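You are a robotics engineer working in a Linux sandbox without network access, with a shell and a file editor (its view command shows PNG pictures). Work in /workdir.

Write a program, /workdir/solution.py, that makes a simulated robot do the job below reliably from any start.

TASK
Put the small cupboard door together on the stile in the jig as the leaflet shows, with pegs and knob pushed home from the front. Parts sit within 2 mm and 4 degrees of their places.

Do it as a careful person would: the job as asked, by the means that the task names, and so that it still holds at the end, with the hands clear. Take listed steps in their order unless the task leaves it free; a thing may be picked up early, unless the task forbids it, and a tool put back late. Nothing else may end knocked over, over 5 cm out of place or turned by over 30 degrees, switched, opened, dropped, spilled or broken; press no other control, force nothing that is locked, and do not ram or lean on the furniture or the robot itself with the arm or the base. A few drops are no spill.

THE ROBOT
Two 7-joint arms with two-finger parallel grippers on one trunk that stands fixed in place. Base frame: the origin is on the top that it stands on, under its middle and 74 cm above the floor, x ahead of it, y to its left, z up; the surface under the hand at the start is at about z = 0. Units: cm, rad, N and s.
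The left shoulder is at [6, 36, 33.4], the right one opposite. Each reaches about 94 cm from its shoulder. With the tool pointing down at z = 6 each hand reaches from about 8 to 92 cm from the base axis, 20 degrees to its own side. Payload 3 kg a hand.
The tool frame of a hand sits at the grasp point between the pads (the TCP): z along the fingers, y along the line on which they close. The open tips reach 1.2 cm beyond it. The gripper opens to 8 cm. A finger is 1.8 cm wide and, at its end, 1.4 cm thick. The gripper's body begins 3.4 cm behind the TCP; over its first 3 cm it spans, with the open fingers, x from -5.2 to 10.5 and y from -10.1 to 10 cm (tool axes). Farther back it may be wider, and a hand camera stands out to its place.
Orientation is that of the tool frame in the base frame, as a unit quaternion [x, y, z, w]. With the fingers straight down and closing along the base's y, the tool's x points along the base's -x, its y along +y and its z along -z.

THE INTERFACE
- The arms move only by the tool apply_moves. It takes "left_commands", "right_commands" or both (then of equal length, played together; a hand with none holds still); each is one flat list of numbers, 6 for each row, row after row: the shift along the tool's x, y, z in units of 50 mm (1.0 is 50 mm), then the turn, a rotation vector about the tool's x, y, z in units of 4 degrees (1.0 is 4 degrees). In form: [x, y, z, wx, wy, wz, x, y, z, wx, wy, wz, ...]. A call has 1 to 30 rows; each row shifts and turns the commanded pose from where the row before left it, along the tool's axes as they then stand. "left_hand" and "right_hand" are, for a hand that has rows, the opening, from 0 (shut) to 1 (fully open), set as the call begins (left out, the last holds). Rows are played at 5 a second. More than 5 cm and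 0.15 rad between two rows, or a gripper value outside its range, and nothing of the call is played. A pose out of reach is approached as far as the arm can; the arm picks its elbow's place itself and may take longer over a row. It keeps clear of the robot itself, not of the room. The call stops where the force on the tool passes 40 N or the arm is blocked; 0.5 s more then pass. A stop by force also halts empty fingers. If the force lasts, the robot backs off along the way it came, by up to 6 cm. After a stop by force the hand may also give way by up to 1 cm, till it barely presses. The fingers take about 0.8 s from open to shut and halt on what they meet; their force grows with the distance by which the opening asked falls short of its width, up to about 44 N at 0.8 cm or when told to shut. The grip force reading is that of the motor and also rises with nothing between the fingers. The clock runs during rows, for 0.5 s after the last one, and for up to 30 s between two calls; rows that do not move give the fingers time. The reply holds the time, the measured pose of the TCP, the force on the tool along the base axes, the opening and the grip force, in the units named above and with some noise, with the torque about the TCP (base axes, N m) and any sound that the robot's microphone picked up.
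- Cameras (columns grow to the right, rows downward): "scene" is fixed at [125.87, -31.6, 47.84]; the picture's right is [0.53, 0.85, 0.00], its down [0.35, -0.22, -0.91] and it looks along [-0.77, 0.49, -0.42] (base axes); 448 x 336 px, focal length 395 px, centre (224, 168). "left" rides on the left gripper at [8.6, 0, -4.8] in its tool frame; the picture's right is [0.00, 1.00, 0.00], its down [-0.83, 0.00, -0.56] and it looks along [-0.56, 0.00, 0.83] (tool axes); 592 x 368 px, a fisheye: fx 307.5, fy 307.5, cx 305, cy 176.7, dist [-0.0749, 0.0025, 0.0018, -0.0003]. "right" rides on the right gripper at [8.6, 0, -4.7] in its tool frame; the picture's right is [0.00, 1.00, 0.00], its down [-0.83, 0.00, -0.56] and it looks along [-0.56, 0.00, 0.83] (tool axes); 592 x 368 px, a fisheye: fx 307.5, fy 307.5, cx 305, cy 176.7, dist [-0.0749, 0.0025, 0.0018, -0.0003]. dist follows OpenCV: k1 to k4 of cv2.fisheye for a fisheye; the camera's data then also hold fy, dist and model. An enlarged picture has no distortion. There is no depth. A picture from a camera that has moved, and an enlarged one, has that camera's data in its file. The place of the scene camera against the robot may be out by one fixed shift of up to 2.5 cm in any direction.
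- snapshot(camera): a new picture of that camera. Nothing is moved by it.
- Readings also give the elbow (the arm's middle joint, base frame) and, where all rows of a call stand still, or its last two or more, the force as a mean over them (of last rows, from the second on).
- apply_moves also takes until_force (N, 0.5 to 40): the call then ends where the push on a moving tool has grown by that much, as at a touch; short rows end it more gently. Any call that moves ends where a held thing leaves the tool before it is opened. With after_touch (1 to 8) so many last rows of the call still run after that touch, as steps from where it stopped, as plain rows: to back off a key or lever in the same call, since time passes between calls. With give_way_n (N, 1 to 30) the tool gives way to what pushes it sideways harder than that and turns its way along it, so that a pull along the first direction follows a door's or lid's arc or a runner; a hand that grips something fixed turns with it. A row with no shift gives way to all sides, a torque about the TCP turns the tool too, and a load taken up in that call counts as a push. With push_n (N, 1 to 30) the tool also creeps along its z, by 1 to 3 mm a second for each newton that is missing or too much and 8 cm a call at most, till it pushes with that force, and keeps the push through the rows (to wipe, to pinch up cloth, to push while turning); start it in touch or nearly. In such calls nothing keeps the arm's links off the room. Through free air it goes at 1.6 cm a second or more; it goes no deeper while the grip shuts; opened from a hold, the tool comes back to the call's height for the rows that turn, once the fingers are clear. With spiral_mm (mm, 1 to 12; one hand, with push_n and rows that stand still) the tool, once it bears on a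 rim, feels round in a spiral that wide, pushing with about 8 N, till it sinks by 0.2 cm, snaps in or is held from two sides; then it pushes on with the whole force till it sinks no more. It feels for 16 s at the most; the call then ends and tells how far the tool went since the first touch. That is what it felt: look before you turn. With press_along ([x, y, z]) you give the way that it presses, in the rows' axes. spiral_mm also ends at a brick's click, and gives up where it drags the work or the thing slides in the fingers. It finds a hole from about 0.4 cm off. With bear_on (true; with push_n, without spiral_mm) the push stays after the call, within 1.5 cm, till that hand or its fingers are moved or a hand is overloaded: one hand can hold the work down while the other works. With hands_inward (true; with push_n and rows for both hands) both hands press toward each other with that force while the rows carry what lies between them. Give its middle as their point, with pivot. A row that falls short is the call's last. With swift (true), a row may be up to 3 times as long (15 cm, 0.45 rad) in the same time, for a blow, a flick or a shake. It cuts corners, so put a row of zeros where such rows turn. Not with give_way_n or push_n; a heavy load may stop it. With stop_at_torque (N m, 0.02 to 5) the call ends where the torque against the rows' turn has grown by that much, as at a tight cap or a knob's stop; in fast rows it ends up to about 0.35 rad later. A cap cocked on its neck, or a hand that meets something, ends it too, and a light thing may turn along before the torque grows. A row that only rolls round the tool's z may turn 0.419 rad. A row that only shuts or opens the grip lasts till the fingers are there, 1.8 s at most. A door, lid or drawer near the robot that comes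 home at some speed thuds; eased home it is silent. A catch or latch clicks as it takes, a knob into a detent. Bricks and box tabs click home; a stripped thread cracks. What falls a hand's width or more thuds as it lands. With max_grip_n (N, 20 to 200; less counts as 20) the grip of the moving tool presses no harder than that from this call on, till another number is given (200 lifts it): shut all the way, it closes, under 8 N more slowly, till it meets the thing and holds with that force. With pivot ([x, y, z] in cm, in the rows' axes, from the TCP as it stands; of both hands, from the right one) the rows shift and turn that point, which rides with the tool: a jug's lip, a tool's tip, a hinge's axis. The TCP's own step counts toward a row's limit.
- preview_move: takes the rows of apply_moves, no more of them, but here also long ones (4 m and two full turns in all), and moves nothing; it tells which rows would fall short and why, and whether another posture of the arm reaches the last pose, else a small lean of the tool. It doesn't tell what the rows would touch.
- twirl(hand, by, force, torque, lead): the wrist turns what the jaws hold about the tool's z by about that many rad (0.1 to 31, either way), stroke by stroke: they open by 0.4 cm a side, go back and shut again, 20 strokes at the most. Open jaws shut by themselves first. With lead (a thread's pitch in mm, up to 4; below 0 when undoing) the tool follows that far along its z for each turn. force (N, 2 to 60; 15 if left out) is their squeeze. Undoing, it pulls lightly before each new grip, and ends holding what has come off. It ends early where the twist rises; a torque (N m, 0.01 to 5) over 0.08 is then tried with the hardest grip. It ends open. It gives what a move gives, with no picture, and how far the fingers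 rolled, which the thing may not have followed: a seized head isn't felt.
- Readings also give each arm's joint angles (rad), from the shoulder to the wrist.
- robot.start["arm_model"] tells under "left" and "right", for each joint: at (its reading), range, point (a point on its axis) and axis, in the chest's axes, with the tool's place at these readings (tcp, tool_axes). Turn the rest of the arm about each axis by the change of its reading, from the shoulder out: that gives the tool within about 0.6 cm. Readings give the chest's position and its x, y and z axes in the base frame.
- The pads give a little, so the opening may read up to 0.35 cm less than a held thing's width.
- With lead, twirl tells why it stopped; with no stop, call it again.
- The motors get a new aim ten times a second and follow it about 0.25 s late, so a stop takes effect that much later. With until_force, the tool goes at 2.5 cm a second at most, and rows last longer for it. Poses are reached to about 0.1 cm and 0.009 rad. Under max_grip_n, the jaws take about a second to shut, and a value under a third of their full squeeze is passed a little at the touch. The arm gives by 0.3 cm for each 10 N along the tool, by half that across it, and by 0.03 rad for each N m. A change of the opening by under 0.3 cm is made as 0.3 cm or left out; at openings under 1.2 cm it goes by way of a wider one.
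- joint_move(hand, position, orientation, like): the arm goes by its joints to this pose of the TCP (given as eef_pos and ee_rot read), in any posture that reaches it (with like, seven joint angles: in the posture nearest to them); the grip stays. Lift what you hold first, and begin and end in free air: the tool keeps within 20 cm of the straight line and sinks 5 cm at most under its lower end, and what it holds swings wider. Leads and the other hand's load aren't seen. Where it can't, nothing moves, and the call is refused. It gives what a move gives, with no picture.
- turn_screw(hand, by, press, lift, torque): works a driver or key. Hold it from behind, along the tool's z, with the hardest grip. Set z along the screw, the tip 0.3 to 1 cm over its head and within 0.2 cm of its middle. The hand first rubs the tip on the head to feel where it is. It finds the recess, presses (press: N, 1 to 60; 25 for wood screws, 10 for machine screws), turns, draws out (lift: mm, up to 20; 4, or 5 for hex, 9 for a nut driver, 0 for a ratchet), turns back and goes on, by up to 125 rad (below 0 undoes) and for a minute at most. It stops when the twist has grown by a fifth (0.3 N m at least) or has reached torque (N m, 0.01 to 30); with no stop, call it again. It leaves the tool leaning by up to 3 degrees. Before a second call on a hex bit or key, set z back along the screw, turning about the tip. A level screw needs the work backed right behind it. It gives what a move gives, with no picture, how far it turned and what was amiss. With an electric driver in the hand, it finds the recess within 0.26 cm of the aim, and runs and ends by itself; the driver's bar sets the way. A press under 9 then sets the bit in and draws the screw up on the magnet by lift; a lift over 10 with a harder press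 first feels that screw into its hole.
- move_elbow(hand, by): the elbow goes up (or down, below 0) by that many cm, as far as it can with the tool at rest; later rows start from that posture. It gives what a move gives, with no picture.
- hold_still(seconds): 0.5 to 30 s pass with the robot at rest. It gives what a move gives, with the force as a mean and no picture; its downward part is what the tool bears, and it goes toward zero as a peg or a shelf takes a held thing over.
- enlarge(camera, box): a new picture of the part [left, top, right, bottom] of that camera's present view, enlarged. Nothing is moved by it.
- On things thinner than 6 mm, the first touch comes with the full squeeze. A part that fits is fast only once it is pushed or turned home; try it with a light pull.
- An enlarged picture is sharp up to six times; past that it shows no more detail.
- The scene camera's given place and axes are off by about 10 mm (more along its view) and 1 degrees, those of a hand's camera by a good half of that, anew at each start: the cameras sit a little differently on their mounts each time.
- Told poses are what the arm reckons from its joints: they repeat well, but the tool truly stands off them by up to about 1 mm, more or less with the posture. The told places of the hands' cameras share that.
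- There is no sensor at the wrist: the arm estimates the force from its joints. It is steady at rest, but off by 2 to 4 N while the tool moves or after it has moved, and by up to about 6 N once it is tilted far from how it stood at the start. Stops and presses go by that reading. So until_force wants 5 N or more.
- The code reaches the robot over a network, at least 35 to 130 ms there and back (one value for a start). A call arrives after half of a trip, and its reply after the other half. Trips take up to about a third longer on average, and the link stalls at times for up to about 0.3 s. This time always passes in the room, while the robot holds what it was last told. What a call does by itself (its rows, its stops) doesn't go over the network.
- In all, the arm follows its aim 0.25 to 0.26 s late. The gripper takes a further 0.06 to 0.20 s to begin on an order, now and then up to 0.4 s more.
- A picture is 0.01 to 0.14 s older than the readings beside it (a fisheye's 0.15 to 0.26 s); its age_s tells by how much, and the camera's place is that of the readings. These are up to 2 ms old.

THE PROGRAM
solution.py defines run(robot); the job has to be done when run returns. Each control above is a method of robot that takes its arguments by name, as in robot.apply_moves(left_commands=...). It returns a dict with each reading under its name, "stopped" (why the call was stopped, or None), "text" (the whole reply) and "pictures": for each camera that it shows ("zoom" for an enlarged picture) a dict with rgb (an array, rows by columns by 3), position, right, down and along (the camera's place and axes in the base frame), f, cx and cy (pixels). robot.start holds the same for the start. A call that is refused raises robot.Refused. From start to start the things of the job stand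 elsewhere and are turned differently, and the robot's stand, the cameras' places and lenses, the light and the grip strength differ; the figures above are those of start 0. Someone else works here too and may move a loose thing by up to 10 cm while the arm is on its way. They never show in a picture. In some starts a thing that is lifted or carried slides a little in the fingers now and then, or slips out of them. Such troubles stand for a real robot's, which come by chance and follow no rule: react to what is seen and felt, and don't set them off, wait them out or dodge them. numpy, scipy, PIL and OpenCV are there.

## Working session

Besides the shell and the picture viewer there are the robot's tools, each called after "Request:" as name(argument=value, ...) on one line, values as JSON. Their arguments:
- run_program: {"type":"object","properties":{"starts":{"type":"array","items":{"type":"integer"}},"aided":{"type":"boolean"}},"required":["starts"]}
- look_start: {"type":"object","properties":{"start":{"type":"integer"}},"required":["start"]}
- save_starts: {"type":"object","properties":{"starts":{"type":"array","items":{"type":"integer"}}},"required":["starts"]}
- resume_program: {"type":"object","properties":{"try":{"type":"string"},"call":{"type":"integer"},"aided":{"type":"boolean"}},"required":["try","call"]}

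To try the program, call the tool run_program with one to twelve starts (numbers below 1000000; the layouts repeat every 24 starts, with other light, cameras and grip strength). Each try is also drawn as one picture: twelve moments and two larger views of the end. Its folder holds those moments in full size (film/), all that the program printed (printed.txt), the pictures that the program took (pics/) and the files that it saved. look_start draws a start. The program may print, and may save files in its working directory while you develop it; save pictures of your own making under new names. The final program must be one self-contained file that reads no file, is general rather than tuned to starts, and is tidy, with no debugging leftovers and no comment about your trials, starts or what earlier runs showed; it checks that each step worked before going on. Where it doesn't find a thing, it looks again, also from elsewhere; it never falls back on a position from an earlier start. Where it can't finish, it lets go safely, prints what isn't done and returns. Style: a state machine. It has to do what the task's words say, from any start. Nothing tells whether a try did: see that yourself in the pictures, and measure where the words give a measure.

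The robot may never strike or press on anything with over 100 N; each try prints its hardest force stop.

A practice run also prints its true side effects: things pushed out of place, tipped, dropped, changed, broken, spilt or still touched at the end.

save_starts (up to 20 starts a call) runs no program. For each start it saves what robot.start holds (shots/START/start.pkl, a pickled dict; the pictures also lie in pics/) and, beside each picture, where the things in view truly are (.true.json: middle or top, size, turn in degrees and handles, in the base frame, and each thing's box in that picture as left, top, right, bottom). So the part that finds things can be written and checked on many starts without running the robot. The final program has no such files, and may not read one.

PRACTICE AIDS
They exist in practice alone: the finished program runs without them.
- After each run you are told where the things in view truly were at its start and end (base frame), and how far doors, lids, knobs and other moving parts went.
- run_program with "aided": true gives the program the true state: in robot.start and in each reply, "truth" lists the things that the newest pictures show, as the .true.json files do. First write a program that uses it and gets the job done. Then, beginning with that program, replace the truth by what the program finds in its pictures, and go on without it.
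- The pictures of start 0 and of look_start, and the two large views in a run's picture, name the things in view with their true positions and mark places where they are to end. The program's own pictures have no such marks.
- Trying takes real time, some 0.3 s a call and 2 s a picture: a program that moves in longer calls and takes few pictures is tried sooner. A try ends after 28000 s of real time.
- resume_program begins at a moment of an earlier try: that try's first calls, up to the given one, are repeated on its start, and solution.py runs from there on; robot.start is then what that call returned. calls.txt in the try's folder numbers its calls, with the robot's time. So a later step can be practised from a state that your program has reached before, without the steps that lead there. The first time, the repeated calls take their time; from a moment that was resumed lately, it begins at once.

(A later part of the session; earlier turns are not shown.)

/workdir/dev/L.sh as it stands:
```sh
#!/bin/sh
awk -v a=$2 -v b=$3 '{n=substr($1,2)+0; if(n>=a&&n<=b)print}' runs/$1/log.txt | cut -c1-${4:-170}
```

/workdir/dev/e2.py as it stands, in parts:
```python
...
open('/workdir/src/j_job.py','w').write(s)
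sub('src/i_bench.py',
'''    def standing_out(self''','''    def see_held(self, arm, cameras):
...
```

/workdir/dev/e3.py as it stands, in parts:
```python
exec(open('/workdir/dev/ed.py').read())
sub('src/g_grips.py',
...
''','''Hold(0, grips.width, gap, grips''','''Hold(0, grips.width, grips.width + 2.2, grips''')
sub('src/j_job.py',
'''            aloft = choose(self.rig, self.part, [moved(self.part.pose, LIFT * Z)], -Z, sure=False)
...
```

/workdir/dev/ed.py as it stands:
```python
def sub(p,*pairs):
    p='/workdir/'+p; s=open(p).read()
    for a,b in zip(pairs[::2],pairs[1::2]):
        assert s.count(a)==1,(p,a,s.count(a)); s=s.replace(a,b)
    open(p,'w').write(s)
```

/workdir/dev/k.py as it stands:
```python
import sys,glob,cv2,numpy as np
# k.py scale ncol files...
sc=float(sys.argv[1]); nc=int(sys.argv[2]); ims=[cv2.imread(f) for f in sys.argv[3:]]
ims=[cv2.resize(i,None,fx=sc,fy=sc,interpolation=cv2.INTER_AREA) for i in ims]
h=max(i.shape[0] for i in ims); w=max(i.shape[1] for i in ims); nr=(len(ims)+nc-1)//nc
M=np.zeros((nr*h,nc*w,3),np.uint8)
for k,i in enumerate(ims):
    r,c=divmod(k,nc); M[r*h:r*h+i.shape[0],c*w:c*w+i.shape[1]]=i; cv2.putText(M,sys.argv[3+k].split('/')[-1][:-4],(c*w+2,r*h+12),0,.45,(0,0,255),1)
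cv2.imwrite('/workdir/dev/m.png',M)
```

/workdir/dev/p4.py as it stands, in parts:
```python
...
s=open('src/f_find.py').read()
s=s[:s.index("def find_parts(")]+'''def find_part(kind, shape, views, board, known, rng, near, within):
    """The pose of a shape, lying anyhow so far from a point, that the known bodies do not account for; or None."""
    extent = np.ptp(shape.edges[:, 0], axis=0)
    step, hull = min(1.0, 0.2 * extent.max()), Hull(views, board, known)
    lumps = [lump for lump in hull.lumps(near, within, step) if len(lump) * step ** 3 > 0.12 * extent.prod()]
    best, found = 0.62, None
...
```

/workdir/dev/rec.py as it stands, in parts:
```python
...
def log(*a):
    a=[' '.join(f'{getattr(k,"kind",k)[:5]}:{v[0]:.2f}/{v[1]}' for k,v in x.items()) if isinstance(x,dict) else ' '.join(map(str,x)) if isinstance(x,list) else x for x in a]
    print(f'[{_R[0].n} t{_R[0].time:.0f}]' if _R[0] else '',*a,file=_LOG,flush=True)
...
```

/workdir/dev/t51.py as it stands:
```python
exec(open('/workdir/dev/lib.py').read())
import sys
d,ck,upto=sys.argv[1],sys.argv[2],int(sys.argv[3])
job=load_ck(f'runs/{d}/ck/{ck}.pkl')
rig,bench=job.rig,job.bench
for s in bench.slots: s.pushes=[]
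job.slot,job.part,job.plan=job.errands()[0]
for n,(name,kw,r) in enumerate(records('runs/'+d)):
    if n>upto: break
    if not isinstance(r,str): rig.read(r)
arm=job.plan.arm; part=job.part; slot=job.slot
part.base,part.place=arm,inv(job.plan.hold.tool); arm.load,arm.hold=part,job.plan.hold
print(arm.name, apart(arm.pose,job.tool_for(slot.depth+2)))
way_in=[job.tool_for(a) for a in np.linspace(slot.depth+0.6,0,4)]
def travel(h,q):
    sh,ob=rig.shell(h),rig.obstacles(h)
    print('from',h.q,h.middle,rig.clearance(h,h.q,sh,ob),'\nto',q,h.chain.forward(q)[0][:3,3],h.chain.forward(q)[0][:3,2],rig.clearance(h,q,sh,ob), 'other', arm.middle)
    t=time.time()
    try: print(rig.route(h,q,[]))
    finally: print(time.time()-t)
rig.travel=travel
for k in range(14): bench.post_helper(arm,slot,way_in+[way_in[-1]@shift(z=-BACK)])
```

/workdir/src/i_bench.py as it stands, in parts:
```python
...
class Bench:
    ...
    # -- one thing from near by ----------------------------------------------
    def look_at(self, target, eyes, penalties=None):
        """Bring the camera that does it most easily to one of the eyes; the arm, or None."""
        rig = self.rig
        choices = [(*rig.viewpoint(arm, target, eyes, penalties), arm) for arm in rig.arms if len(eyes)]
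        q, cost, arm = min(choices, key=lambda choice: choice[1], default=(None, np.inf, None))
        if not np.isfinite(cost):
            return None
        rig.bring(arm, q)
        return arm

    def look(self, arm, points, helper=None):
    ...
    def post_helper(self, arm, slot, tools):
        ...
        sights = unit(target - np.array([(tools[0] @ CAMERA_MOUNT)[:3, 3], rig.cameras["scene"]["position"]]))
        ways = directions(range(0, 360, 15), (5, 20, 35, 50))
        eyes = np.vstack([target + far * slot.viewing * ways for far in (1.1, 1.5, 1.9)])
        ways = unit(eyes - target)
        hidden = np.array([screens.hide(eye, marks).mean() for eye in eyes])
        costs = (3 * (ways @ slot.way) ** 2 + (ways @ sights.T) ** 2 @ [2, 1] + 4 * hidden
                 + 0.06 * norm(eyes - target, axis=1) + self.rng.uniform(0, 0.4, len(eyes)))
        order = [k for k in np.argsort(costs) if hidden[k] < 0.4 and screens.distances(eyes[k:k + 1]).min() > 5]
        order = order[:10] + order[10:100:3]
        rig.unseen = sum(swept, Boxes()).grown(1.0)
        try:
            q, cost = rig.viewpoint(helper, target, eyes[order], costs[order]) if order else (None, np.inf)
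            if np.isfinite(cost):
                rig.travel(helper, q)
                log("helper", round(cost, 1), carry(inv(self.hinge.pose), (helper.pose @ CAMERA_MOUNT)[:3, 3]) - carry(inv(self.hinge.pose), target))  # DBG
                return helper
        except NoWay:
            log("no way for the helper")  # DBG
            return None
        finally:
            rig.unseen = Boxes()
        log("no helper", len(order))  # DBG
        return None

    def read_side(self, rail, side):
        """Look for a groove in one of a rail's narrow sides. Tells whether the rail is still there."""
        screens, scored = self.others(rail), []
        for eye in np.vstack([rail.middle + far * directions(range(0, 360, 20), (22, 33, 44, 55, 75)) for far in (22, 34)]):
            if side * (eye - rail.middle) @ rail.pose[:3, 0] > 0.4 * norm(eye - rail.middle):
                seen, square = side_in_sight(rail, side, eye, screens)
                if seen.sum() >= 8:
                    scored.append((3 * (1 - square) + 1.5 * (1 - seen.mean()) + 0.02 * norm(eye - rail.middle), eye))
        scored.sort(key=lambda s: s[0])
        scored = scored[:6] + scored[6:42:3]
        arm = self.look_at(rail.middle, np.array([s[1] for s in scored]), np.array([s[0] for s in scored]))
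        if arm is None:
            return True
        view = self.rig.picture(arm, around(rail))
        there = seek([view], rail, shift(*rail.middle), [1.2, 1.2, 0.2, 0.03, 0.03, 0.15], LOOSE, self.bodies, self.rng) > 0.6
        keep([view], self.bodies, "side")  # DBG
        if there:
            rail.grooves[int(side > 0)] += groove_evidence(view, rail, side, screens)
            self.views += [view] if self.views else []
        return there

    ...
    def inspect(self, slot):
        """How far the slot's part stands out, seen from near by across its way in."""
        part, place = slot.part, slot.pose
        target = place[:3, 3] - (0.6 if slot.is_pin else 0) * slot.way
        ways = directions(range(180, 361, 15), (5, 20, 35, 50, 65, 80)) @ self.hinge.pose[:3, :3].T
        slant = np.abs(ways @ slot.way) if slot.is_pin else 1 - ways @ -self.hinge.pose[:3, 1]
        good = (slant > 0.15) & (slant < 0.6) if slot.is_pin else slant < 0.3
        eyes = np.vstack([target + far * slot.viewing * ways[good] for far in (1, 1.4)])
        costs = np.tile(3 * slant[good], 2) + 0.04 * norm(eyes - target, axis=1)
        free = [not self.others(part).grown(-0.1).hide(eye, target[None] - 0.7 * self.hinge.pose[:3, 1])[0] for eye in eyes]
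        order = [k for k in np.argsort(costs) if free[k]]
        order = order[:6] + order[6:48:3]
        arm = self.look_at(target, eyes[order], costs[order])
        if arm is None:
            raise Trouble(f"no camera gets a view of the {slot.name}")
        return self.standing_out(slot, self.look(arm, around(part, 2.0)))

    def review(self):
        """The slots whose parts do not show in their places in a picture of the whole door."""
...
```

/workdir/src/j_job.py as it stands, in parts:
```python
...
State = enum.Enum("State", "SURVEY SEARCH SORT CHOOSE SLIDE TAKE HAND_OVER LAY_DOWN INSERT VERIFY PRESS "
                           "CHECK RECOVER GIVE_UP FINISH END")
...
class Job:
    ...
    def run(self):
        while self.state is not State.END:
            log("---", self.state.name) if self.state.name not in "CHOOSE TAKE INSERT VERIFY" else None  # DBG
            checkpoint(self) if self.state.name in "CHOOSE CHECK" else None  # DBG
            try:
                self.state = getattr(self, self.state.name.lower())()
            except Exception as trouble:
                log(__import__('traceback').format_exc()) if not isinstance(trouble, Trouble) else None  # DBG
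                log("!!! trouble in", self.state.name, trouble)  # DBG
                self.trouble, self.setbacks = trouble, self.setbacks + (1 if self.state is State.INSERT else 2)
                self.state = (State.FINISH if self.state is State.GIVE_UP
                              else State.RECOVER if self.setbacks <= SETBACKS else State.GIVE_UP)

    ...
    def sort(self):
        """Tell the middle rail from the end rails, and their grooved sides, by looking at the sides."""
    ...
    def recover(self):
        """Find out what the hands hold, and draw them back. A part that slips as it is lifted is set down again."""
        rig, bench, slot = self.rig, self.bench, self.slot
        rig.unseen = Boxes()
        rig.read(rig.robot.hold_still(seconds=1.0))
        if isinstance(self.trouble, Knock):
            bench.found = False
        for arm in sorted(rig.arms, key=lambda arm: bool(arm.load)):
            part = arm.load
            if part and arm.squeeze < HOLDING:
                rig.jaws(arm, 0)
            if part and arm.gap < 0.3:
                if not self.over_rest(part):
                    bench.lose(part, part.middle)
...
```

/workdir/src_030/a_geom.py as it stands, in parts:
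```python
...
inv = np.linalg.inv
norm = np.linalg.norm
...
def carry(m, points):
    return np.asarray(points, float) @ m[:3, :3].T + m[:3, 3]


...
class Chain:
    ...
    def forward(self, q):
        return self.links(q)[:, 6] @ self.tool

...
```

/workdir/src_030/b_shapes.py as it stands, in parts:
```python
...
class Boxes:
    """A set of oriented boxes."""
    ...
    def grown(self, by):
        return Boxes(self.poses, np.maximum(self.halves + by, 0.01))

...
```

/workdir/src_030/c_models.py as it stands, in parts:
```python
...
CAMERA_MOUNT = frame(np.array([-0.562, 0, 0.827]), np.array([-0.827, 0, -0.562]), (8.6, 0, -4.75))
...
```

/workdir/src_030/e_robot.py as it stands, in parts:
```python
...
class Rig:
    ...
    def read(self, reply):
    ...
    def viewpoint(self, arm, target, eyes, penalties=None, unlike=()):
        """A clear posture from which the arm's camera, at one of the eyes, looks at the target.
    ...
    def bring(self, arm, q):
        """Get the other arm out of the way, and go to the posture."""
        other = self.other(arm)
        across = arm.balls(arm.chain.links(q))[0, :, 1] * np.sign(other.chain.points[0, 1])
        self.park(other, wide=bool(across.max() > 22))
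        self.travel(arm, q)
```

```bash
cd /workdir && python3 - <<'EOF'
exec(open('dev/ed.py').read())
sub('src/i_bench.py', """        order = order[:10] + order[10:100:3]
        rig.unseen = sum(swept, Boxes()).grown(1.0)
        try:
            q, cost = rig.viewpoint(helper, target, eyes[order], costs[order]) if order else (None, np.inf)
            if np.isfinite(cost):
                rig.travel(helper, q)
                log("helper", round(cost, 1), carry(inv(self.hinge.pose), (helper.pose @ CAMERA_MOUNT)[:3, 3]) - carry(inv(self.hinge.pose), target))  # DBG
                return helper
        except NoWay:
            log("no way for the helper")  # DBG
            return None
        finally:
            rig.unseen = Boxes()
        log("no helper", len(order))  # DBG
        return None
""", """        rig.unseen = sum(swept, Boxes()).grown(1.0)
        posted = self.visit([helper], target, eyes[order], costs[order], rig.travel, 10)
        rig.unseen = Boxes()
        log("helper", carry(inv(self.hinge.pose), (helper.pose @ CAMERA_MOUNT)[:3, 3]) - carry(inv(self.hinge.pose), target)) if posted else log("no helper", len(order))  # DBG
        return posted
""",
"""    def look_at(self, target, eyes, penalties=None):
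        \"\"\"Bring the camera that does it most easily to one of the eyes; the arm, or None.\"\"\"
        rig = self.rig
        choices = [(*rig.viewpoint(arm, target, eyes, penalties), arm) for arm in rig.arms if len(eyes)]
        q, cost, arm = min(choices, key=lambda choice: choice[1], default=(None, np.inf, None))
        if not np.isfinite(cost):
            return None
        rig.bring(arm, q)
        return arm
""", """    def visit(self, arms, target, eyes, costs, move, count):
        \"\"\"Move the camera that does it most easily to one of the eyes, which come best first. Gives its arm, or None.

        So many of the first eyes are tried, and some of the others. An eye with no way to it rules out its like.
        \"\"\"
        for _ in range(3):
            some = [*range(len(eyes))[:count], *range(len(eyes))[count:9 * count:3]]
            choices = [(*self.rig.viewpoint(arm, target, eyes[some], costs[some]), arm) for arm in arms if some]
            q, cost, arm = min(choices, key=lambda choice: choice[1], default=(None, np.inf, None))
            if not np.isfinite(cost):
                break
            with contextlib.suppress(NoWay):
                move(arm, q)
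                return arm
            log("no way to an eye")  # DBG
            others = norm(eyes - (arm.chain.forward(q)[0] @ CAMERA_MOUNT)[:3, 3], axis=1) > 10
            eyes, costs = eyes[others], costs[others]
        return None

    def look_at(self, target, eyes, costs):
        \"\"\"Bring either hand's camera to one of the eyes. Gives its arm, or None.\"\"\"
        order = np.argsort(costs)
        return self.visit(self.rig.arms, target, eyes[order], costs[order], self.rig.bring, 6)
""",
"""        scored.sort(key=lambda s: s[0])
        scored = scored[:6] + scored[6:42:3]
        arm = self.look_at(""", """        arm = self.look_at(""",
"""        order = [k for k in np.argsort(costs) if free[k]]
        order = order[:6] + order[6:48:3]
        arm = self.look_at(target, eyes[order], costs[order])
""", """        arm = self.look_at(target, eyes[free], costs[free])
""")
EOF
grep -n "look_at" src/*.py; dev/build.sh; sed -n '/def read_side/,/return there/p' src/i_bench.py; export OMP_NUM_THREADS=1; python3 dev/t51.py 031_start7 0071 85 | grep -v "^from\|^\[\[" | cut -c1-200 | tail -22
```

```text
src/i_bench.py:234:    def look_at(self, target, eyes, costs):
src/i_bench.py:276:        arm = self.look_at(rail.middle, np.array([s[1] for s in scored]), np.array([s[0] for s in scored]))
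src/i_bench.py:395:        arm = self.look_at(target, eyes[free], costs[free])
src/i_bench.py:404:        arm = self.look_at(middle[:3, 3], middle[:3, 3] + 28 * ways, 2 * np.abs(ways @ middle[:3, 0]))
2803 solution.py
    def read_side(self, rail, side):
        """Look for a groove in one of a rail's narrow sides. Tells whether the rail is still there."""
        screens, scored = self.others(rail), []
        for eye in np.vstack([rail.middle + far * directions(range(0, 360, 20), (22, 33, 44, 55, 75)) for far in (22, 34)]):
            if side * (eye - rail.middle) @ rail.pose[:3, 0] > 0.4 * norm(eye - rail.middle):
                seen, square = side_in_sight(rail, side, eye, screens)
                if seen.sum() >= 8:
                    scored.append((3 * (1 - square) + 1.5 * (1 - seen.mean()) + 0.02 * norm(eye - rail.middle), eye))
        arm = self.look_at(rail.middle, np.array([s[1] for s in scored]), np.array([s[0] for s in scored]))
        if arm is None:
            return True
        view = self.rig.picture(arm, around(rail))
        there = seek([view], rail, shift(*rail.middle), [1.2, 1.2, 0.2, 0.03, 0.03, 0.15], LOOSE, self.bodies, self.rng) > 0.6
        keep([view], self.bodies, "side")  # DBG
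        if there:
            rail.grooves[int(side > 0)] += groove_evidence(view, rail, side, screens)
            self.views += [view] if self.views else []
        return there
0.08938717842102051
helper [ 46.158 -27.354  42.026]
to [-0.272  0.508  0.019  2.609  1.396  1.701 -0.331] [38.672 22.273 12.862] [ 0.076 -0.988  0.134] [2.438] other [44.04 -2.66 19.56]
0.0763394832611084
helper [ 46.158 -27.354  42.026]
to [-0.272  0.508  0.019  2.609  1.396  1.701 -0.331] [38.672 22.273 12.862] [ 0.076 -0.988  0.134] [2.438] other [44.04 -2.66 19.56]
0.07584643363952637
helper [ 46.158 -27.354  42.026]
to [ 1.012 -0.288 -0.127  2.87  -2.049  0.428  1.616] [30.193  6.098 18.889] [ 0.672 -0.284 -0.683] [2.309] other [44.04 -2.66 19.56]
10.25786828994751
no way to an eye
to [ 0.606 -0.081 -0.235  2.818  1.863  0.773 -2.609] [39.139 14.332 15.237] [ 0.186 -0.802 -0.567] [1.527] other [44.04 -2.66 19.56]
 [ 0.606 -0.081 -0.235  2.818  1.863  0.773 -2.609]]
0.814939022064209
helper [ 46.158 -27.354  42.026]
to [-0.033  0.614 -0.06   2.07   0.971  1.678 -1.357] [48.56  22.399 11.852] [-0.483 -0.857 -0.181] [2.242] other [44.04 -2.66 19.56]
0.0967245101928711
helper [ 46.158 -27.354  42.026]
to [ 0.118 -0.399  0.933  2.829  2.641  0.295 -1.57 ] [31.069  7.212 18.919] [ 0.45  -0.571 -0.686] [2.787] other [44.04 -2.66 19.56]
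7.636029958724976
no way to an eye
no helper 189
```

```bash
cd /workdir && python3 - <<'EOF'
exec(open('dev/ed.py').read())
sub('src/j_job.py', """                self.trouble, self.setbacks = trouble, self.setbacks + (1 if self.state is State.INSERT else 2)
""", """                self.trouble, self.setbacks = trouble, self.setbacks + (1 if self.state is State.INSERT else 2)
                self.rig.unseen = Boxes()
""", """        rig.unseen = Boxes()
        rig.read(rig.robot.hold_still(seconds=1.0))
""", """        rig.read(rig.robot.hold_still(seconds=1.0))
""")
EOF
dev/build.sh; python3 -m pyflakes solution.py 2>/dev/null | head
```

```text
2803 solution.py
```

Request:
run_program(starts=[3,4,10,49,53,54], aided=true)

```text
start 3: the program ran to its end; ended at 990 s after 659 calls; force stops 1, the hardest at 40 N; side effects: none; picture: runs/032_start3/film.png
truly, at the start (base frame, cm): knob stile middle [54.8, 15.2, 3.0], turned 135.0 degrees; end rail middle [41.2, -6.3, 2.4], turned -133.0 degrees; middle rail middle [64.3, -13.6, 8.3], turned 11.0 degrees; end rail middle [70.0, -12.0, 2.4], turned -35.0 degrees; cherry door panel middle [26.5, 22.3, 6.5], turned 135.0 degrees; cherry door panel middle [21.2, 17.0, 6.5], turned 135.0 degrees; walnut peg middle [41.8, 28.4, 3.2], turned 135.0 degrees; walnut peg middle [38.6, 31.6, 3.2], turned 135.0 degrees; walnut peg middle [35.5, 34.8, 3.2], turned 135.0 degrees; walnut peg middle [32.3, 37.9, 3.2], turned 135.0 degrees; walnut door knob middle [32.7, 28.5, 3.2], turned 135.0 degrees; hinge stile middle [43.5, 3.9, 6.0], turned 135.0 degrees; door board middle [47.0, 7.4, 3.6], turned 135.0 degrees
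truly, at the end (base frame, cm): knob stile middle [43.5, 3.9, 18.2], turned 135.0 degrees; end rail middle [36.4, 10.9, 12.1], turned -45.0 degrees; middle rail middle [43.5, 3.9, 12.1], turned -45.0 degrees; end rail middle [50.6, -3.2, 12.1], turned 135.0 degrees; cherry door panel middle [47.0, 0.3, 12.1], turned 135.0 degrees; cherry door panel middle [40.0, 7.4, 12.1], turned 135.0 degrees; walnut peg middle [51.1, -2.7, 6.3], turned 134.0 degrees; walnut peg middle [51.1, -2.8, 17.9], turned 134.0 degrees; walnut peg middle [36.9, 11.4, 6.3], turned 134.0 degrees; walnut peg middle [36.9, 11.4, 17.9], turned 136.0 degrees; walnut door knob middle [44.4, 4.7, 17.8], turned 134.0 degrees
The door is together.
real 1686 cpu 276

start 4: the program ran to its end; ended at 1082 s after 701 calls; force stops 0; side effects: none; picture: runs/032_start4/film.png
truly, at the start (base frame, cm): knob stile middle [61.9, 29.3, 3.0], turned 135.0 degrees; end rail middle [74.3, 24.9, 2.4], turned -174.0 degrees; middle rail middle [48.7, 10.3, 4.4], turned -120.0 degrees; end rail middle [49.4, 8.8, 2.4], turned 55.0 degrees; cherry door panel middle [33.6, 36.4, 6.5], turned 135.0 degrees; cherry door panel middle [28.3, 31.1, 6.5], turned 135.0 degrees; walnut peg middle [48.9, 42.5, 3.2], turned 135.0 degrees; walnut peg middle [45.7, 45.7, 3.2], turned 135.0 degrees; walnut peg middle [42.5, 48.9, 3.2], turned 135.0 degrees; walnut peg middle [39.4, 52.1, 3.2], turned 135.0 degrees; walnut door knob middle [39.8, 42.6, 3.2], turned 135.0 degrees; hinge stile middle [50.6, 18.0, 6.0], turned 135.0 degrees; door board middle [54.1, 21.6, 3.6], turned 135.0 degrees; cupboard door leaflet middle [25.7, 3.0, 13.3], turned 144.0 degrees
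truly, at the end (base frame, cm): knob stile middle [50.5, 18.0, 18.2], turned -45.0 degrees; end rail middle [43.4, 25.1, 12.1], turned -45.0 degrees; middle rail middle [50.5, 18.0, 12.1], turned -45.0 degrees; end rail middle [57.6, 11.0, 12.1], turned 135.0 degrees; cherry door panel middle [54.1, 14.5, 12.1], turned 135.0 degrees; cherry door panel middle [46.9, 21.6, 12.1], turned 135.0 degrees; walnut peg middle [43.9, 25.6, 6.3], turned 136.0 degrees; walnut peg middle [58.1, 11.5, 17.9], turned 136.0 degrees; walnut peg middle [58.1, 11.4, 6.3], turned 136.0 degrees; walnut peg middle [43.9, 25.5, 17.9], turned 136.0 degrees; walnut door knob middle [51.4, 18.9, 17.9], turned 136.0 degrees; folded orange t-shirt middle [44.4, -51.8, 3.1], turned -44.0 degrees
The door is together.
real 1667 cpu 231

start 10: the program ran to its end; ended at 848 s after 563 calls; force stops 0; side effects: none; picture: runs/032_start10/film.png
truly, at the start (base frame, cm): knob stile middle [54.8, 8.1, 3.0], turned 135.0 degrees; end rail middle [74.2, -16.8, 2.4], turned -66.0 degrees; middle rail middle [60.4, -6.9, 2.4], turned 65.0 degrees; end rail middle [81.2, -10.3, 2.4], turned -121.0 degrees; cherry door panel middle [26.5, 15.2, 6.5], turned 135.0 degrees; cherry door panel middle [21.2, 9.9, 6.5], turned 135.0 degrees; walnut peg middle [41.8, 21.3, 3.2], turned 135.0 degrees; walnut peg middle [38.6, 24.5, 3.2], turned 135.0 degrees; walnut peg middle [35.5, 27.7, 3.2], turned 135.0 degrees; walnut peg middle [32.3, 30.9, 3.2], turned 135.0 degrees; walnut door knob middle [32.7, 21.4, 3.2], turned 135.0 degrees; hinge stile middle [43.5, -3.2, 6.0], turned 135.0 degrees; door board middle [47.0, 0.3, 3.6], turned 135.0 degrees
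truly, at the end (base frame, cm): knob stile middle [43.5, -3.2, 18.2], turned 135.0 degrees; end rail middle [36.4, 3.9, 12.1], turned -45.0 degrees; middle rail middle [43.5, -3.2, 12.1], turned -45.0 degrees; end rail middle [50.6, -10.3, 12.1], turned 135.0 degrees; cherry door panel middle [47.1, -6.7, 12.1], turned 135.0 degrees; cherry door panel middle [40.0, 0.3, 12.1], turned 135.0 degrees; walnut peg middle [51.1, -9.8, 6.3], turned 136.0 degrees; walnut peg middle [51.1, -9.7, 17.9], turned 138.0 degrees; walnut peg middle [36.9, 4.4, 6.3], turned 136.0 degrees; walnut peg middle [37.0, 4.4, 17.9], turned 136.0 degrees; walnut door knob middle [44.4, -2.3, 17.8], turned 136.0 degrees
The door is together.
real 1416 cpu 186

start 49: the program ran to its end; ended at 916 s after 601 calls; force stops 0; side effects: none; picture: runs/032_start49/film.png
truly, at the start (base frame, cm): knob stile middle [54.8, 8.1, 3.0], turned 135.0 degrees; end rail middle [50.6, -21.2, 2.4], turned -52.0 degrees; middle rail middle [55.6, -27.2, 2.4], turned -109.0 degrees; end rail middle [74.3, -14.1, 2.4], turned -46.0 degrees; cherry door panel middle [26.5, 15.2, 6.5], turned 135.0 degrees; cherry door panel middle [21.2, 9.9, 6.5], turned 135.0 degrees; walnut peg middle [41.8, 21.3, 3.2], turned 135.0 degrees; walnut peg middle [38.6, 24.5, 3.2], turned 135.0 degrees; walnut peg middle [35.5, 27.7, 3.2], turned 135.0 degrees; walnut peg middle [32.3, 30.9, 3.2], turned 135.0 degrees; walnut door knob middle [32.7, 21.4, 3.2], turned 135.0 degrees; hinge stile middle [43.5, -3.2, 6.0], turned 135.0 degrees; door board middle [47.0, 0.3, 3.6], turned 135.0 degrees
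truly, at the end (base frame, cm): knob stile middle [43.6, -3.2, 18.2], turned 135.0 degrees; end rail middle [50.6, -10.3, 12.1], turned 135.0 degrees; middle rail middle [43.6, -3.2, 12.1], turned -45.0 degrees; end rail middle [36.5, 3.9, 12.1], turned -45.0 degrees; cherry door panel middle [47.1, -6.8, 12.1], turned 135.0 degrees; cherry door panel middle [40.0, 0.3, 12.1], turned 135.0 degrees; walnut peg middle [51.1, -9.8, 6.3], turned 136.0 degrees; walnut peg middle [36.9, 4.4, 6.3], turned 136.0 degrees; walnut peg middle [51.1, -9.8, 17.9], turned 136.0 degrees; walnut peg middle [37.0, 4.3, 17.9], turned 145.0 degrees; walnut door knob middle [44.5, -2.3, 17.9], turned 136.0 degrees
The door is together.
real 1594 cpu 213

start 53: the program ran to its end; ended at 926 s after 608 calls; force stops 0; side effects: none; picture: runs/032_start53/film.png
truly, at the start (base frame, cm): knob stile middle [54.8, 8.1, 3.0], turned 135.0 degrees; end rail middle [40.2, -10.5, 2.4], turned 8.0 degrees; middle rail middle [64.7, -16.0, 5.0], turned -36.0 degrees; end rail middle [47.1, -20.7, 2.4], turned -153.0 degrees; cherry door panel middle [26.5, 15.2, 6.5], turned 135.0 degrees; cherry door panel middle [21.2, 9.9, 6.5], turned 135.0 degrees; walnut peg middle [41.8, 21.3, 3.2], turned 135.0 degrees; walnut peg middle [38.6, 24.5, 3.2], turned 135.0 degrees; walnut peg middle [35.5, 27.7, 3.2], turned 135.0 degrees; walnut peg middle [32.3, 30.9, 3.2], turned 135.0 degrees; walnut door knob middle [32.7, 21.4, 3.2], turned 135.0 degrees; hinge stile middle [43.5, -3.2, 6.0], turned 135.0 degrees; door board middle [47.0, 0.3, 3.6], turned 135.0 degrees; cupboard door leaflet middle [29.3, -30.1, 13.3], turned 129.0 degrees
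truly, at the end (base frame, cm): knob stile middle [43.6, -3.2, 18.2], turned 135.0 degrees; end rail middle [50.6, -10.3, 12.1], turned 135.0 degrees; middle rail middle [43.5, -3.2, 12.1], turned 135.0 degrees; end rail middle [36.5, 3.9, 12.1], turned -45.0 degrees; cherry door panel middle [47.1, -6.8, 12.1], turned 135.0 degrees; cherry door panel middle [40.0, 0.4, 12.1], turned 135.0 degrees; walnut peg middle [51.1, -9.8, 6.3], turned 136.0 degrees; walnut peg middle [36.9, 4.4, 6.3], turned 136.0 degrees; walnut peg middle [51.1, -9.8, 17.9], turned 135.0 degrees; walnut peg middle [37.0, 4.4, 17.9], turned 138.0 degrees; walnut door knob middle [44.5, -2.3, 17.8], turned 136.0 degrees; cupboard door leaflet middle [29.3, -30.1, 13.3], turned 129.0 degrees
The door is together.
real 1478 cpu 214

start 54: the program ran to its end; ended at 873 s after 566 calls; force stops 0; side effects: none; picture: runs/032_start54/film.png
truly, at the start (base frame, cm): knob stile middle [54.8, 15.2, 3.0], turned 135.0 degrees; end rail middle [58.1, -4.7, 2.4], turned 1.0 degrees; middle rail middle [78.8, -9.8, 2.4], turned 9.0 degrees; end rail middle [64.9, -1.6, 2.4], turned 36.0 degrees; cherry door panel middle [26.5, 22.3, 6.5], turned 135.0 degrees; cherry door panel middle [21.2, 17.0, 6.5], turned 135.0 degrees; walnut peg middle [41.8, 28.4, 3.2], turned 135.0 degrees; walnut peg middle [38.7, 31.6, 3.2], turned 135.0 degrees; walnut peg middle [35.5, 34.7, 3.2], turned 135.0 degrees; walnut peg middle [32.3, 37.9, 3.2], turned 135.0 degrees; walnut door knob middle [32.7, 28.5, 3.2], turned 135.0 degrees; hinge stile middle [43.5, 3.9, 6.0], turned 135.0 degrees; door board middle [47.0, 7.4, 3.6], turned 135.0 degrees
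truly, at the end (base frame, cm): knob stile middle [43.5, 4.0, 18.2], turned 135.0 degrees; end rail middle [50.5, -3.2, 12.1], turned 135.0 degrees; middle rail middle [43.5, 3.9, 12.1], turned -45.0 degrees; end rail middle [36.4, 11.0, 12.1], turned -45.0 degrees; cherry door panel middle [47.0, 0.4, 12.1], turned 135.0 degrees; cherry door panel middle [39.9, 7.5, 12.1], turned 135.0 degrees; walnut peg middle [36.9, 11.5, 6.3], turned 136.0 degrees; walnut peg middle [51.1, -2.7, 6.3], turned 135.0 degrees; walnut peg middle [51.1, -2.6, 17.9], turned 136.0 degrees; walnut peg middle [37.0, 11.6, 17.9], turned 137.0 degrees; walnut door knob middle [44.4, 4.9, 17.9], turned 136.0 degrees
The door is together.
real 1465 cpu 200
```

```bash
cd /workdir; cat dev/tilts.py; python3 dev/outs.py runs/032_*; python3 dev/tilts.py runs/032_* | tail -30; grep -h "!!!\|stopped\|sound\|no way\|no helper" runs/032_*/log.txt | cut -c1-170
```

```text
import sys,pickle,glob,numpy as np,re,os
for d in sys.argv[1:]:
    if 'together' not in open(d+'/printed.txt').read(): continue
    f=open(d+'/rec.pkl','rb'); last=None
    while True:
        try: n,kw,r=pickle.load(f)
        except EOFError: break
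        if not isinstance(r,str) and r.get('truth') and sum('peg' in t['name'] for t in r['truth'])==4 and sum('rail' in t['name'] for t in r['truth'])==3: last=r['truth']
    if not last: continue
    print(os.path.basename(d),[(t['name'][7:10],t['centre'][2],t['yaw'],t['tilt'],round(t['foot_top_z'][1]-t['foot_top_z'][0],1)) for t in sorted(last,key=lambda t:t['centre'][2]) if 'walnut' in t['name']], [t['tilt'] for t in last if re.search('rail|panel|stile',t['name'])])
032_start10 [0.03, 0.06, 0.1, 0.13, 0.01] | seen ['stile', '0.014', '0.03', '0.01', '0.015', '0.027'] | F []
032_start3 [0.02, 0.07, -0.0, 0.02, -0.02] | seen ['stile', '0.009', '0.784', '0.283', '0.009', '0.013', '-0.005', '0.017'] | F []
032_start4 [-0.01, 0.08, 0.0, 0.06, -0.0] | seen ['stile', '0.014', '1.12', '0.581', '0.012', '0.01', '-0.005', '0.016'] | F []
032_start49 [-0.01, 0.05, -0.01, 0.05, 0.06] | seen ['stile', '0.008', '0.008', '0.011', '0.022', '0.028'] | F []
032_start53 [-0.02, 0.06, 0.05, 0.06, 0.06] | seen ['stile', '0.019', '-0.002', '0.017', '0.0', '0.04', '0.188', '0.006'] | F []
032_start54 [0.03, 0.09, 0.16, 0.17, 0.09] | seen ['stile', '0.025', '0.022', '0.015', '0.004', '0.025'] | F []
032_start10 [('peg', 6.3, 136.0, 93, 1.7), ('peg', 6.3, 136.0, 93, 1.7), ('doo', 17.8, 136.0, 93, 2.9), ('peg', 17.9, 138.0, 92, 1.9), ('peg', 17.9, 136.0, 93, 1.7)] [180, 0, 0, 0, 0, 0]
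032_start3 [('peg', 6.3, 134.0, 93, 1.7), ('peg', 6.3, 134.0, 93, 1.7), ('doo', 17.8, 134.0, 93, 2.9), ('peg', 17.9, 134.0, 93, 1.7), ('peg', 17.9, 136.0, 93, 1.7)] [180, 0, 0, 180, 0, 0]
032_start4 [('peg', 6.3, 136.0, 93, 1.7), ('peg', 6.3, 136.0, 93, 1.7), ('peg', 17.9, 136.0, 93, 1.7), ('peg', 17.9, 136.0, 93, 1.7), ('doo', 17.9, 136.0, 92, 3.1)] [180, 0, 0, 180, 0, 0]
032_start49 [('peg', 6.3, 136.0, 93, 1.7), ('peg', 6.3, 136.0, 93, 1.7), ('peg', 17.9, 136.0, 93, 1.7), ('peg', 17.9, 145.0, 93, 1.7), ('doo', 17.9, 136.0, 92, 3.1)] [180, 180, 0, 0, 0, 0]
032_start53 [('peg', 6.3, 136.0, 93, 1.7), ('peg', 6.3, 136.0, 93, 1.7), ('doo', 17.8, 136.0, 93, 2.9), ('peg', 17.9, 135.0, 93, 1.7), ('peg', 17.9, 138.0, 93, 2.0)] [180, 180, 180, 180, 0, 0]
032_start54 [('peg', 6.3, 136.0, 93, 1.7), ('peg', 6.3, 135.0, 93, 1.7), ('peg', 17.9, 136.0, 93, 1.7), ('peg', 17.9, 137.0, 93, 2.0), ('doo', 17.9, 136.0, 92, 3.1)] [180, 180, 0, 0, 0, 0]
[369 t567] no helper 39
[99 t190]    [apply_moves stopped] stopped in row 5 (left hand): the force on the tool passed its limit at 40 N (the rea
[329 t526]    [apply_moves stopped] stopped in row 5 (left hand): the held thing left the tool; the commanded pose is now
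[329 t526] !!! trouble in TAKE the stile did not come up
[432 t675] no helper 39
[238 t412]    [refused] joint_move it found no way there; nothing moved
[240 t414]    [refused] joint_move it found no way there; nothing moved
[242 t416]    [refused] joint_move it found no way there; nothing moved
[244 t417]    [refused] joint_move it found no way there; nothing moved
[246 t418]    [refused] joint_move it found no way there; nothing moved
[480 t768] no helper 38
[111 t201]    [refused] joint_move it found no way there; nothing moved
[113 t209]    [refused] joint_move it found no way there; nothing moved
[115 t212]    [refused] joint_move it found no way there; nothing moved
[117 t214]    [refused] joint_move it found no way there; nothing moved
[119 t217]    [refused] joint_move it found no way there; nothing moved
[121 t220]    [refused] joint_move it found no way there; nothing moved
[123 t222]    [refused] joint_move it found no way there; nothing moved
[125 t225]    [refused] joint_move it found no way there; nothing moved
[127 t228]    [refused] joint_move it found no way there; nothing moved
[129 t231]    [refused] joint_move it found no way there; nothing moved
[129 t231] no way to an eye
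[384 t596] no helper 38
[552 t834] !!! trouble in INSERT the door is not where it was
[379 t594] no helper 38
[86 t173] no way to an eye
[372 t592] no helper 38
```

```bash
cd /workdir && grep -H "poked\|pinched\|out peg\|out knob \S*[0-9]" runs/032_*/log.txt | cut -c10-130
```

```text
start10/log.txt:[346 t533] poked right [0.01  2.028 0.076] [-0.279 -1.267 -1.307]
start10/log.txt:[353 t539] out peg 0.014 0.89 0.6 0.53 0.25 0.29 0.25 0.14 0.12
start10/log.txt:[390 t590] poked left [-0.027  2.059  0.054] [ 1.835 -0.854 -0.803]
start10/log.txt:[398 t599] out peg 0.03 0.89 0.84 0.46 0.44 0.33 0.29 0.37 0.15
start10/log.txt:[443 t670] pinched right 3.14 3.2 [0.5   0.07  1.098]
start10/log.txt:[450 t676] out peg 0.01 0.94 0.72 0.39 0.27 0.34 0.3 0.26 0.23
start10/log.txt:[496 t747] pinched left 3.17 3.2 [ 0.994 -0.714  1.394]
start10/log.txt:[503 t754] out peg 0.015 0.91 0.5 0.38 0.38 0.42 0.29 0.26 0.24
start10/log.txt:[549 t826] pinched right 4.36 4.4 [-0.779  0.069  0.599]
start10/log.txt:[556 t832] out knob 0.027 0.92 0.94 0.24 0.24 0.18 0.27 0.21 0.1
start3/log.txt:[411 t642] poked left [-0.02   2.119  0.08 ] [-0.618 -5.302  1.315]
start3/log.txt:[418 t650] out peg 0.009 0.91 0.69 0.36 0.31 0.2 0.19 0.25 0.11
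start3/log.txt:[453 t698] poked left [-0.089  1.487  0.175] [-1.916  0.497  2.294]
start3/log.txt:[461 t707] out peg 0.784 0.32 0.33 0.44 0.87 0.87 0.3 0.3 0.3
start3/log.txt:[470 t723] poked left [-0.002  1.857  0.166] [-1.285 -1.857  3.485]
start3/log.txt:[477 t728] out peg 0.283 0.59 0.89 0.69 0.35 0.23 0.29 0.33 0.23
start3/log.txt:[486 t742] poked left [-0.062  2.103  0.114] [ -1.484 -12.434  -0.417]
start3/log.txt:[493 t748] out peg 0.009 0.89 0.85 0.47 0.24 0.33 0.31 0.22 0.2
start3/log.txt:[538 t819] pinched right 3.18 3.2 [-1.697 -0.994  0.491]
start3/log.txt:[545 t825] out peg 0.013 0.82 0.74 0.55 0.22 0.17 0.24 0.13 0.24
start3/log.txt:[592 t895] pinched right 3.15 3.2 [-2.899 -1.637  2.693]
start3/log.txt:[599 t901] out peg -0.005 0.88 0.68 0.4 0.22 0.34 0.34 0.24 0.23
start3/log.txt:[645 t970] pinched right 4.35 4.4 [-3.324 -0.643  0.791]
start3/log.txt:[652 t976] out knob 0.017 0.89 0.9 0.25 0.22 0.19 0.25 0.23 0.19
start4/log.txt:[459 t736] poked left [0.037 2.027 0.005] [-0.  -0.  -0.6]
start4/log.txt:[466 t745] out peg 0.014 0.93 0.74 0.45 0.27 0.27 0.25 0.27 0.12
start4/log.txt:[500 t789] poked left [0.024 0.824 0.03 ] [-0.563  1.978  0.905]
start4/log.txt:[508 t798] out peg 1.12 0.37 0.44 0.44 0.55 0.93 0.9 0.42 0.3
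start4/log.txt:[517 t815] poked left [-0.001  1.234  0.139] [0.068 1.202 0.002]
start4/log.txt:[524 t821] out peg 0.581 0.46 0.52 0.94 0.93 0.53 0.22 0.35 0.26
start4/log.txt:[533 t836] poked left [0.008 1.936 0.2  ] [ -0.041 -15.341  -1.635]
start4/log.txt:[540 t842] out peg 0.012 0.93 0.66 0.5 0.24 0.26 0.27 0.22 0.21
start4/log.txt:[582 t910] pinched left 3.15 3.2 [-0.918  0.354  1.601]
start4/log.txt:[589 t916] out peg 0.01 0.93 0.83 0.43 0.3 0.25 0.23 0.22 0.17
start4/log.txt:[634 t984] pinched right 3.17 3.2 [1.764 1.343 1.206]
start4/log.txt:[641 t991] out peg -0.005 0.89 0.77 0.33 0.3 0.27 0.27 0.28 0.11
start4/log.txt:[687 t1063] pinched left 4.36 4.4 [-0.706  0.001  0.501]
start4/log.txt:[694 t1070] out knob 0.016 0.96 0.97 0.26 0.3 0.3 0.2 0.15 0.13
start49/log.txt:[361 t560] poked right [0.002 2.115 0.024] [-2.886 -3.199  0.779]
start49/log.txt:[368 t567] out peg 0.008 0.87 0.69 0.44 0.44 0.26 0.28 0.21 0.11
start49/log.txt:[408 t629] poked right [-0.011  2.117  0.04 ] [-2.265 -2.271  1.787]
start49/log.txt:[415 t636] out peg 0.008 0.87 0.79 0.38 0.36 0.23 0.28 0.26 0.14
start49/log.txt:[461 t710] pinched right 3.14 3.2 [-1.621  0.627  2.008]
start49/log.txt:[468 t716] out peg 0.011 0.94 0.74 0.29 0.28 0.26 0.36 0.28 0.32
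start49/log.txt:[514 t786] pinched left 3.14 3.2 [-1.981  0.85  -0.29 ]
start49/log.txt:[521 t792] out peg 0.022 0.91 0.68 0.44 0.26 0.25 0.24 0.26 0.25
start49/log.txt:[587 t894] pinched right 4.35 4.4 [-0.149  1.549  1.207]
start49/log.txt:[594 t900] out knob 0.028 0.84 0.85 0.24 0.23 0.18 0.15 0.14 0.18
start53/log.txt:[356 t562] poked right [-0.013  2.001  0.098] [ 4.887 -3.442 -1.039]
start53/log.txt:[363 t568] out peg 0.019 0.93 0.88 0.42 0.25 0.24 0.2 0.18 0.06
start53/log.txt:[403 t628] poked right [-0.006  2.064  0.126] [ 2.254 -2.83  -0.627]
start53/log.txt:[410 t634] out peg -0.002 0.88 0.74 0.4 0.41 0.28 0.16 0.28 0.13
start53/log.txt:[457 t711] pinched right 3.15 3.2 [ 3.114 -1.553 -0.794]
start53/log.txt:[464 t717] out peg 0.017 0.82 0.54 0.44 0.21 0.36 0.18 0.27 0.16
start53/log.txt:[513 t795] pinched right 3.15 3.2 [ 2.191 -0.638  0.5  ]
start53/log.txt:[520 t801] out peg 0.0 0.9 0.71 0.33 0.2 0.28 0.28 0.24 0.26
start53/log.txt:[566 t871] pinched right 4.35 4.4 [ 2.617  0.637 -0.392]
start53/log.txt:[573 t877] out knob 0.04 0.87 0.95 0.2 0.2 0.18 0.25 0.23 0.16
start53/log.txt:[584 t889] out peg 0.188 0.49 0.8 0.8 0.31 0.28 0.29 0.23 0.29
start53/log.txt:[594 t907] pinched right 3.15 3.2 [ 3.398 -1.26  -1.002]
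start53/log.txt:[601 t913] out peg 0.006 0.91 0.85 0.32 0.25 0.32 0.27 0.22 0.29
start54/log.txt:[351 t560] poked left [-0.011  2.035  0.046] [-2.003 -5.887  0.265]
start54/log.txt:[358 t569] out peg 0.025 0.95 0.84 0.32 0.31 0.22 0.25 0.22 0.12
start54/log.txt:[393 t616] poked left [-0.014  1.973  0.001] [-0.495 -0.212 -0.4  ]
start54/log.txt:[401 t626] out peg 0.022 0.89 0.68 0.46 0.47 0.31 0.32 0.35 0.29
start54/log.txt:[446 t697] pinched right 3.15 3.2 [ 1.201 -0.921  0.6  ]
start54/log.txt:[453 t703] out peg 0.015 0.91 0.66 0.53 0.25 0.27 0.23 0.23 0.2
start54/log.txt:[498 t774] pinched right 3.15 3.2 [ 1.632 -1.638  3.091]
start54/log.txt:[505 t780] out peg 0.004 0.93 0.91 0.38 0.26 0.26 0.28 0.14 0.28
start54/log.txt:[552 t853] pinched right 4.37 4.4 [ 0.426 -1.282  1.893]
start54/log.txt:[559 t859] out knob 0.025 0.89 0.93 0.16 0.21 0.15 0.16 0.24 0.19
```

```bash
cd /workdir && dev/L.sh 032_start3 85 112 | cut -c1-200; echo; dev/L.sh 032_start49 520 575 | cut -c1-200; ls runs/032_start49/k | tail -22 | grep jpg
```

```text
[86 t160] seek rail 0.89 [ 0.108 -0.088  0.04   0.005  0.019  0.008]
[86 t160] groove 1 0.53 0.81 19
[86 t160] lead 2.0
[87 t160] track 0.82 0.84 [-0.006  0.004  0.   ]
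[87 t160] --- SLIDE
[87 t160] ===== slide left [-5.523 13.8    2.388 -1.19  -1.233  1.23 ] [-17.523  14.8     2.386  -1.398  -0.841   0.837]
[95 t183]   align 0.94 0.95>0.95 [ 0.092 -0.041  0.079] 
[95 t183] seek rail 0.88 [ 0.085 -0.08   0.06   0.002 -0.001 -0.002]
[98 t189] aim? left [-0.001  0.015 -0.25   0.002  0.001 -0.   ]
[98 t189] pressing [ 0.  -0.1  5.2]
[99 t190]    [apply_moves stopped] stopped in row 5 (left hand): the force on the tool passed its limit at 40 N (the rea
[99 t190] slid [-0.2 -0.5  1.1]
[103 t192]   align 0.96 0.90>0.90 [ 0.097 -0.045  0.049] 
[103 t192] seek rail 0.67 0.92 [-0.426  0.555  0.01   0.     0.001  0.033]
[104 t192] track 0.85 0.84 [-0.028 -0.024 -0.001]
[104 t192] --- SLIDE
[104 t192] ===== slide left [-6.792 13.833  2.453 -1.218 -1.198  1.189] [-20.792  14.833   2.451  -1.218  -1.198   1.189]
[109 t209]   align 0.95 0.94>0.94 [ 0.075 -0.071  0.067] 
[109 t209] seek rail 0.88 [ 0.007 -0.007  0.002  0.002 -0.004  0.002]
[112 t215] aim? left [-0.007  0.021 -0.24  -0.003  0.001  0.   ]
[112 t215] pressing [-0.7  0.9  5.3]

[521 t792]   align 0.88 0.87>0.87 [-0.056  0.006  0.005] 
[521 t792] out peg 0.022 0.91 0.68 0.44 0.26 0.25 0.24 0.26 0.25
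[522 t792] track 0.85 0.93 [-0.012  0.005  0.001]
[522 t792] ===== knob right 1.1 True x [-0.    -1.     0.003] z [ 0.001 -0.003 -1.   ] at [-0.017  2.355 18.683]
[530 t807]   align 0.8 0.85>0.85 [-0.022 -0.104  0.035] 
[530 t807] seek knob 0.89 [-0.051  0.04  -0.019  0.038  0.018  0.076]
[533 t813] shut 2.06 2.2 [ 0.5 -2.   0.4] 35.0
[540 t825] helper [23.777 -6.411  2.122]
[543 t825]   align 0.9 0.96>0.96 [-0.079 -0.151  0.026] helper 0.83>0.83 [ 0.055 -0.019  0.093]
[543 t825] seek knob 0.66 0.67 0.65 0.66 [-0.078  0.043 -0.158  0.005  0.037  0.016]
[543 t825] measure knob 0.73 door 0.9 hand [-0.075  0.052 -0.166  0.005  0.041  0.025] 0
[547 t830] seek knob 0.65 0.73 0.73 0.73 [ 0.064  0.027 -0.055  0.005 -0.053  0.012]
[547 t830] measure knob 0.73 door 0.88 hand [-0.052  0.079 -0.193  0.009 -0.012  0.048] 3
[549 t834] pushed 7 left 0.964 [-1.041 -5.46   2.474] [-0.074  0.     0.084]
[552 t834]   align 0.37 0.64>0.77 [-0.086  0.182  0.343] helper 0.11>0.28 [-0.183  0.077  0.423]
[552 t834] seek knob 0.57 0.4 0.38 0.38 [-0.042 -0.028  0.088  0.001 -0.01  -0.016]
[552 t834] measure knob 0.58 door 0.41 hand [-0.116  0.048 -0.087  0.01  -0.018  0.026] 0
[552 t834] !!! trouble in INSERT the door is not where it was
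[552 t834] --- RECOVER
[554 t842] aim? right [-0.125 -0.008  0.085 -0.001 -0.001  0.004]
[557 t847] track 0.85 0.93 [-0.004  0.018  0.001]
[560 t854] helper [22.432 -6.11   8.407]
[563 t854]   align 0.9 0.92>0.92 [-0.091 -0.18   0.001] helper 0.76>0.78 [-0.056 -0.047  0.113]
[563 t854] seek knob 0.71 0.68 0.7 0.7 [ 0.08   0.016 -0.076 -0.001 -0.011 -0.   ]
[563 t854] measure knob 0.77 door 0.88 hand [-0.063  0.054 -0.155  0.008 -0.021  0.017] 0
[567 t859] measure knob 0.75 door 0.86 hand [-0.068  0.052 -0.151  0.008 -0.024  0.013] 3
[569 t864] pushed 7 left 0.735 [-0.708 -0.701 -0.508] [-0.072 -0.     0.007]
[572 t864]   align 0.88 0.95>0.95 [-0.078 -0.16   0.004] helper 0.84>0.84 [-0.076 -0.019  0.113]
[572 t864] seek knob 0.9 [ 0.126 -0.014 -0.008 -0.    -0.038 -0.002]
[572 t864] measure knob 0.94 door 0.87 hand [-0.001  0.031 -0.124  0.007 -0.056  0.012] 0
[572 t864] entered 0.84 0.06 0.031
[573 t869] pushed 7 left 0.049 [ 0.421 -0.987 -0.411] [-0.07  -0.     0.017]
[575 t872] --- PRESS
0498_measure.jpg
0521_verify.jpg
0530_refit.jpg
0543_measure.jpg
0547_measure.jpg
0552_measure.jpg
0563_measure.jpg
0567_measure.jpg
0572_measure.jpg
0594_verify.jpg
0599_review.jpg
```

```bash
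cd /workdir && cat > dev/t52.py <<'EOF'
exec(open('/workdir/dev/lib.py').read())
for d in sys.argv[1:]:
    f=sorted(glob.glob(d+'/k/*review.pkl'))
    if not f: continue
    views,bodies=pickle.load(open(f[-1],'rb'))
    H=[p for k,p in bodies if k=='hinge stile'][0]
    out=[]
    for k,p in bodies:
        if k in('stile','peg','knob','rail','panel'):
            m=inv(H)@p; c=m[:3,3]
            ref={'stile':(0,0,12.2),'rail':(round(c[0]/10)*10,0,6.1),'panel':(np.sign(c[0])*5,0,6.1)}.get(k,(round(c[0]/10)*10,-1,0.3 if c[2]<6 else 11.9))
            if k=='stile': out.append(f"stile {np.round(c-ref,2)} ends y {[round(float(carry(m,np.array([x,0,0]))[1]),2) for x in(-10,10)]}")
            if k=='panel': out.append(f"panel {np.round(c-ref,2)}")
    print(d[5:],' '.join(out))
EOF
python3 dev/t52.py runs/03[12]_*
```

```text
031_start0 stile [ 0.02 -0.02  0.02] ends y [-0.01, -0.02] panel [0. 0. 0.] panel [ 0.  0. -0.]
031_start10 stile [ 0.   -0.02  0.01] ends y [-0.03, -0.02] panel [-0. -0. -0.] panel [-0. -0.  0.]
031_start13 stile [ 0.03 -0.06  0.01] ends y [-0.06, -0.05] panel [ 0.  0. -0.] panel [0. 0. 0.]
031_start17 stile [ 0.02 -0.07  0.01] ends y [-0.09, -0.06] panel [ 0.  0. -0.] panel [ 0.  0. -0.]
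031_start2 stile [ 0.01 -0.04 -0.  ] ends y [-0.05, -0.02] panel [-0. -0. -0.] panel [-0.  0. -0.]
031_start20 stile [-0.01 -0.01  0.01] ends y [-0.03, 0.0] panel [-0. -0.  0.] panel [-0. -0. -0.]
031_start21 stile [ 0.   -0.04  0.02] ends y [-0.04, -0.04] panel [-0.  0.  0.] panel [-0.  0.  0.]
031_start4 stile [-0.01 -0.04 -0.01] ends y [-0.05, -0.02] panel [ 0. -0.  0.] panel [ 0. -0. -0.]
031_start7 stile [ 0.03 -0.04  0.03] ends y [-0.06, -0.02] panel [ 0.  0. -0.] panel [0. 0. 0.]
032_start10 stile [ 0.01 -0.04  0.01] ends y [-0.05, -0.02] panel [0. 0. 0.] panel [0. 0. 0.]
032_start3 stile [ 0.02 -0.01  0.02] ends y [0.0, -0.02] panel [0. 0. 0.] panel [0. 0. 0.]
032_start4 panel [0. 0. 0.] panel [ 0. -0.  0.] stile [-0.01 -0.01 -0.01] ends y [-0.04, 0.02]
032_start49 stile [-0.01 -0.06  0.01] ends y [-0.05, -0.08] panel [ 0. -0.  0.] panel [ 0. -0. -0.]
032_start53 stile [ 0.03 -0.06  0.02] ends y [-0.04, -0.07] panel [ 0.  0. -0.] panel [ 0.  0. -0.]
032_start54 stile [ 0.04 -0.06  0.01] ends y [-0.08, -0.05] panel [-0. -0. -0.] panel [ 0. -0.  0.]
```

```bash
cd /workdir && python3 dev/k.py 0.8 1 runs/032_start49/k/0547_measure.jpg runs/032_start49/k/0552_measure.jpg runs/032_start49/k/0599_review.jpg
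```

```text
(no output)
```

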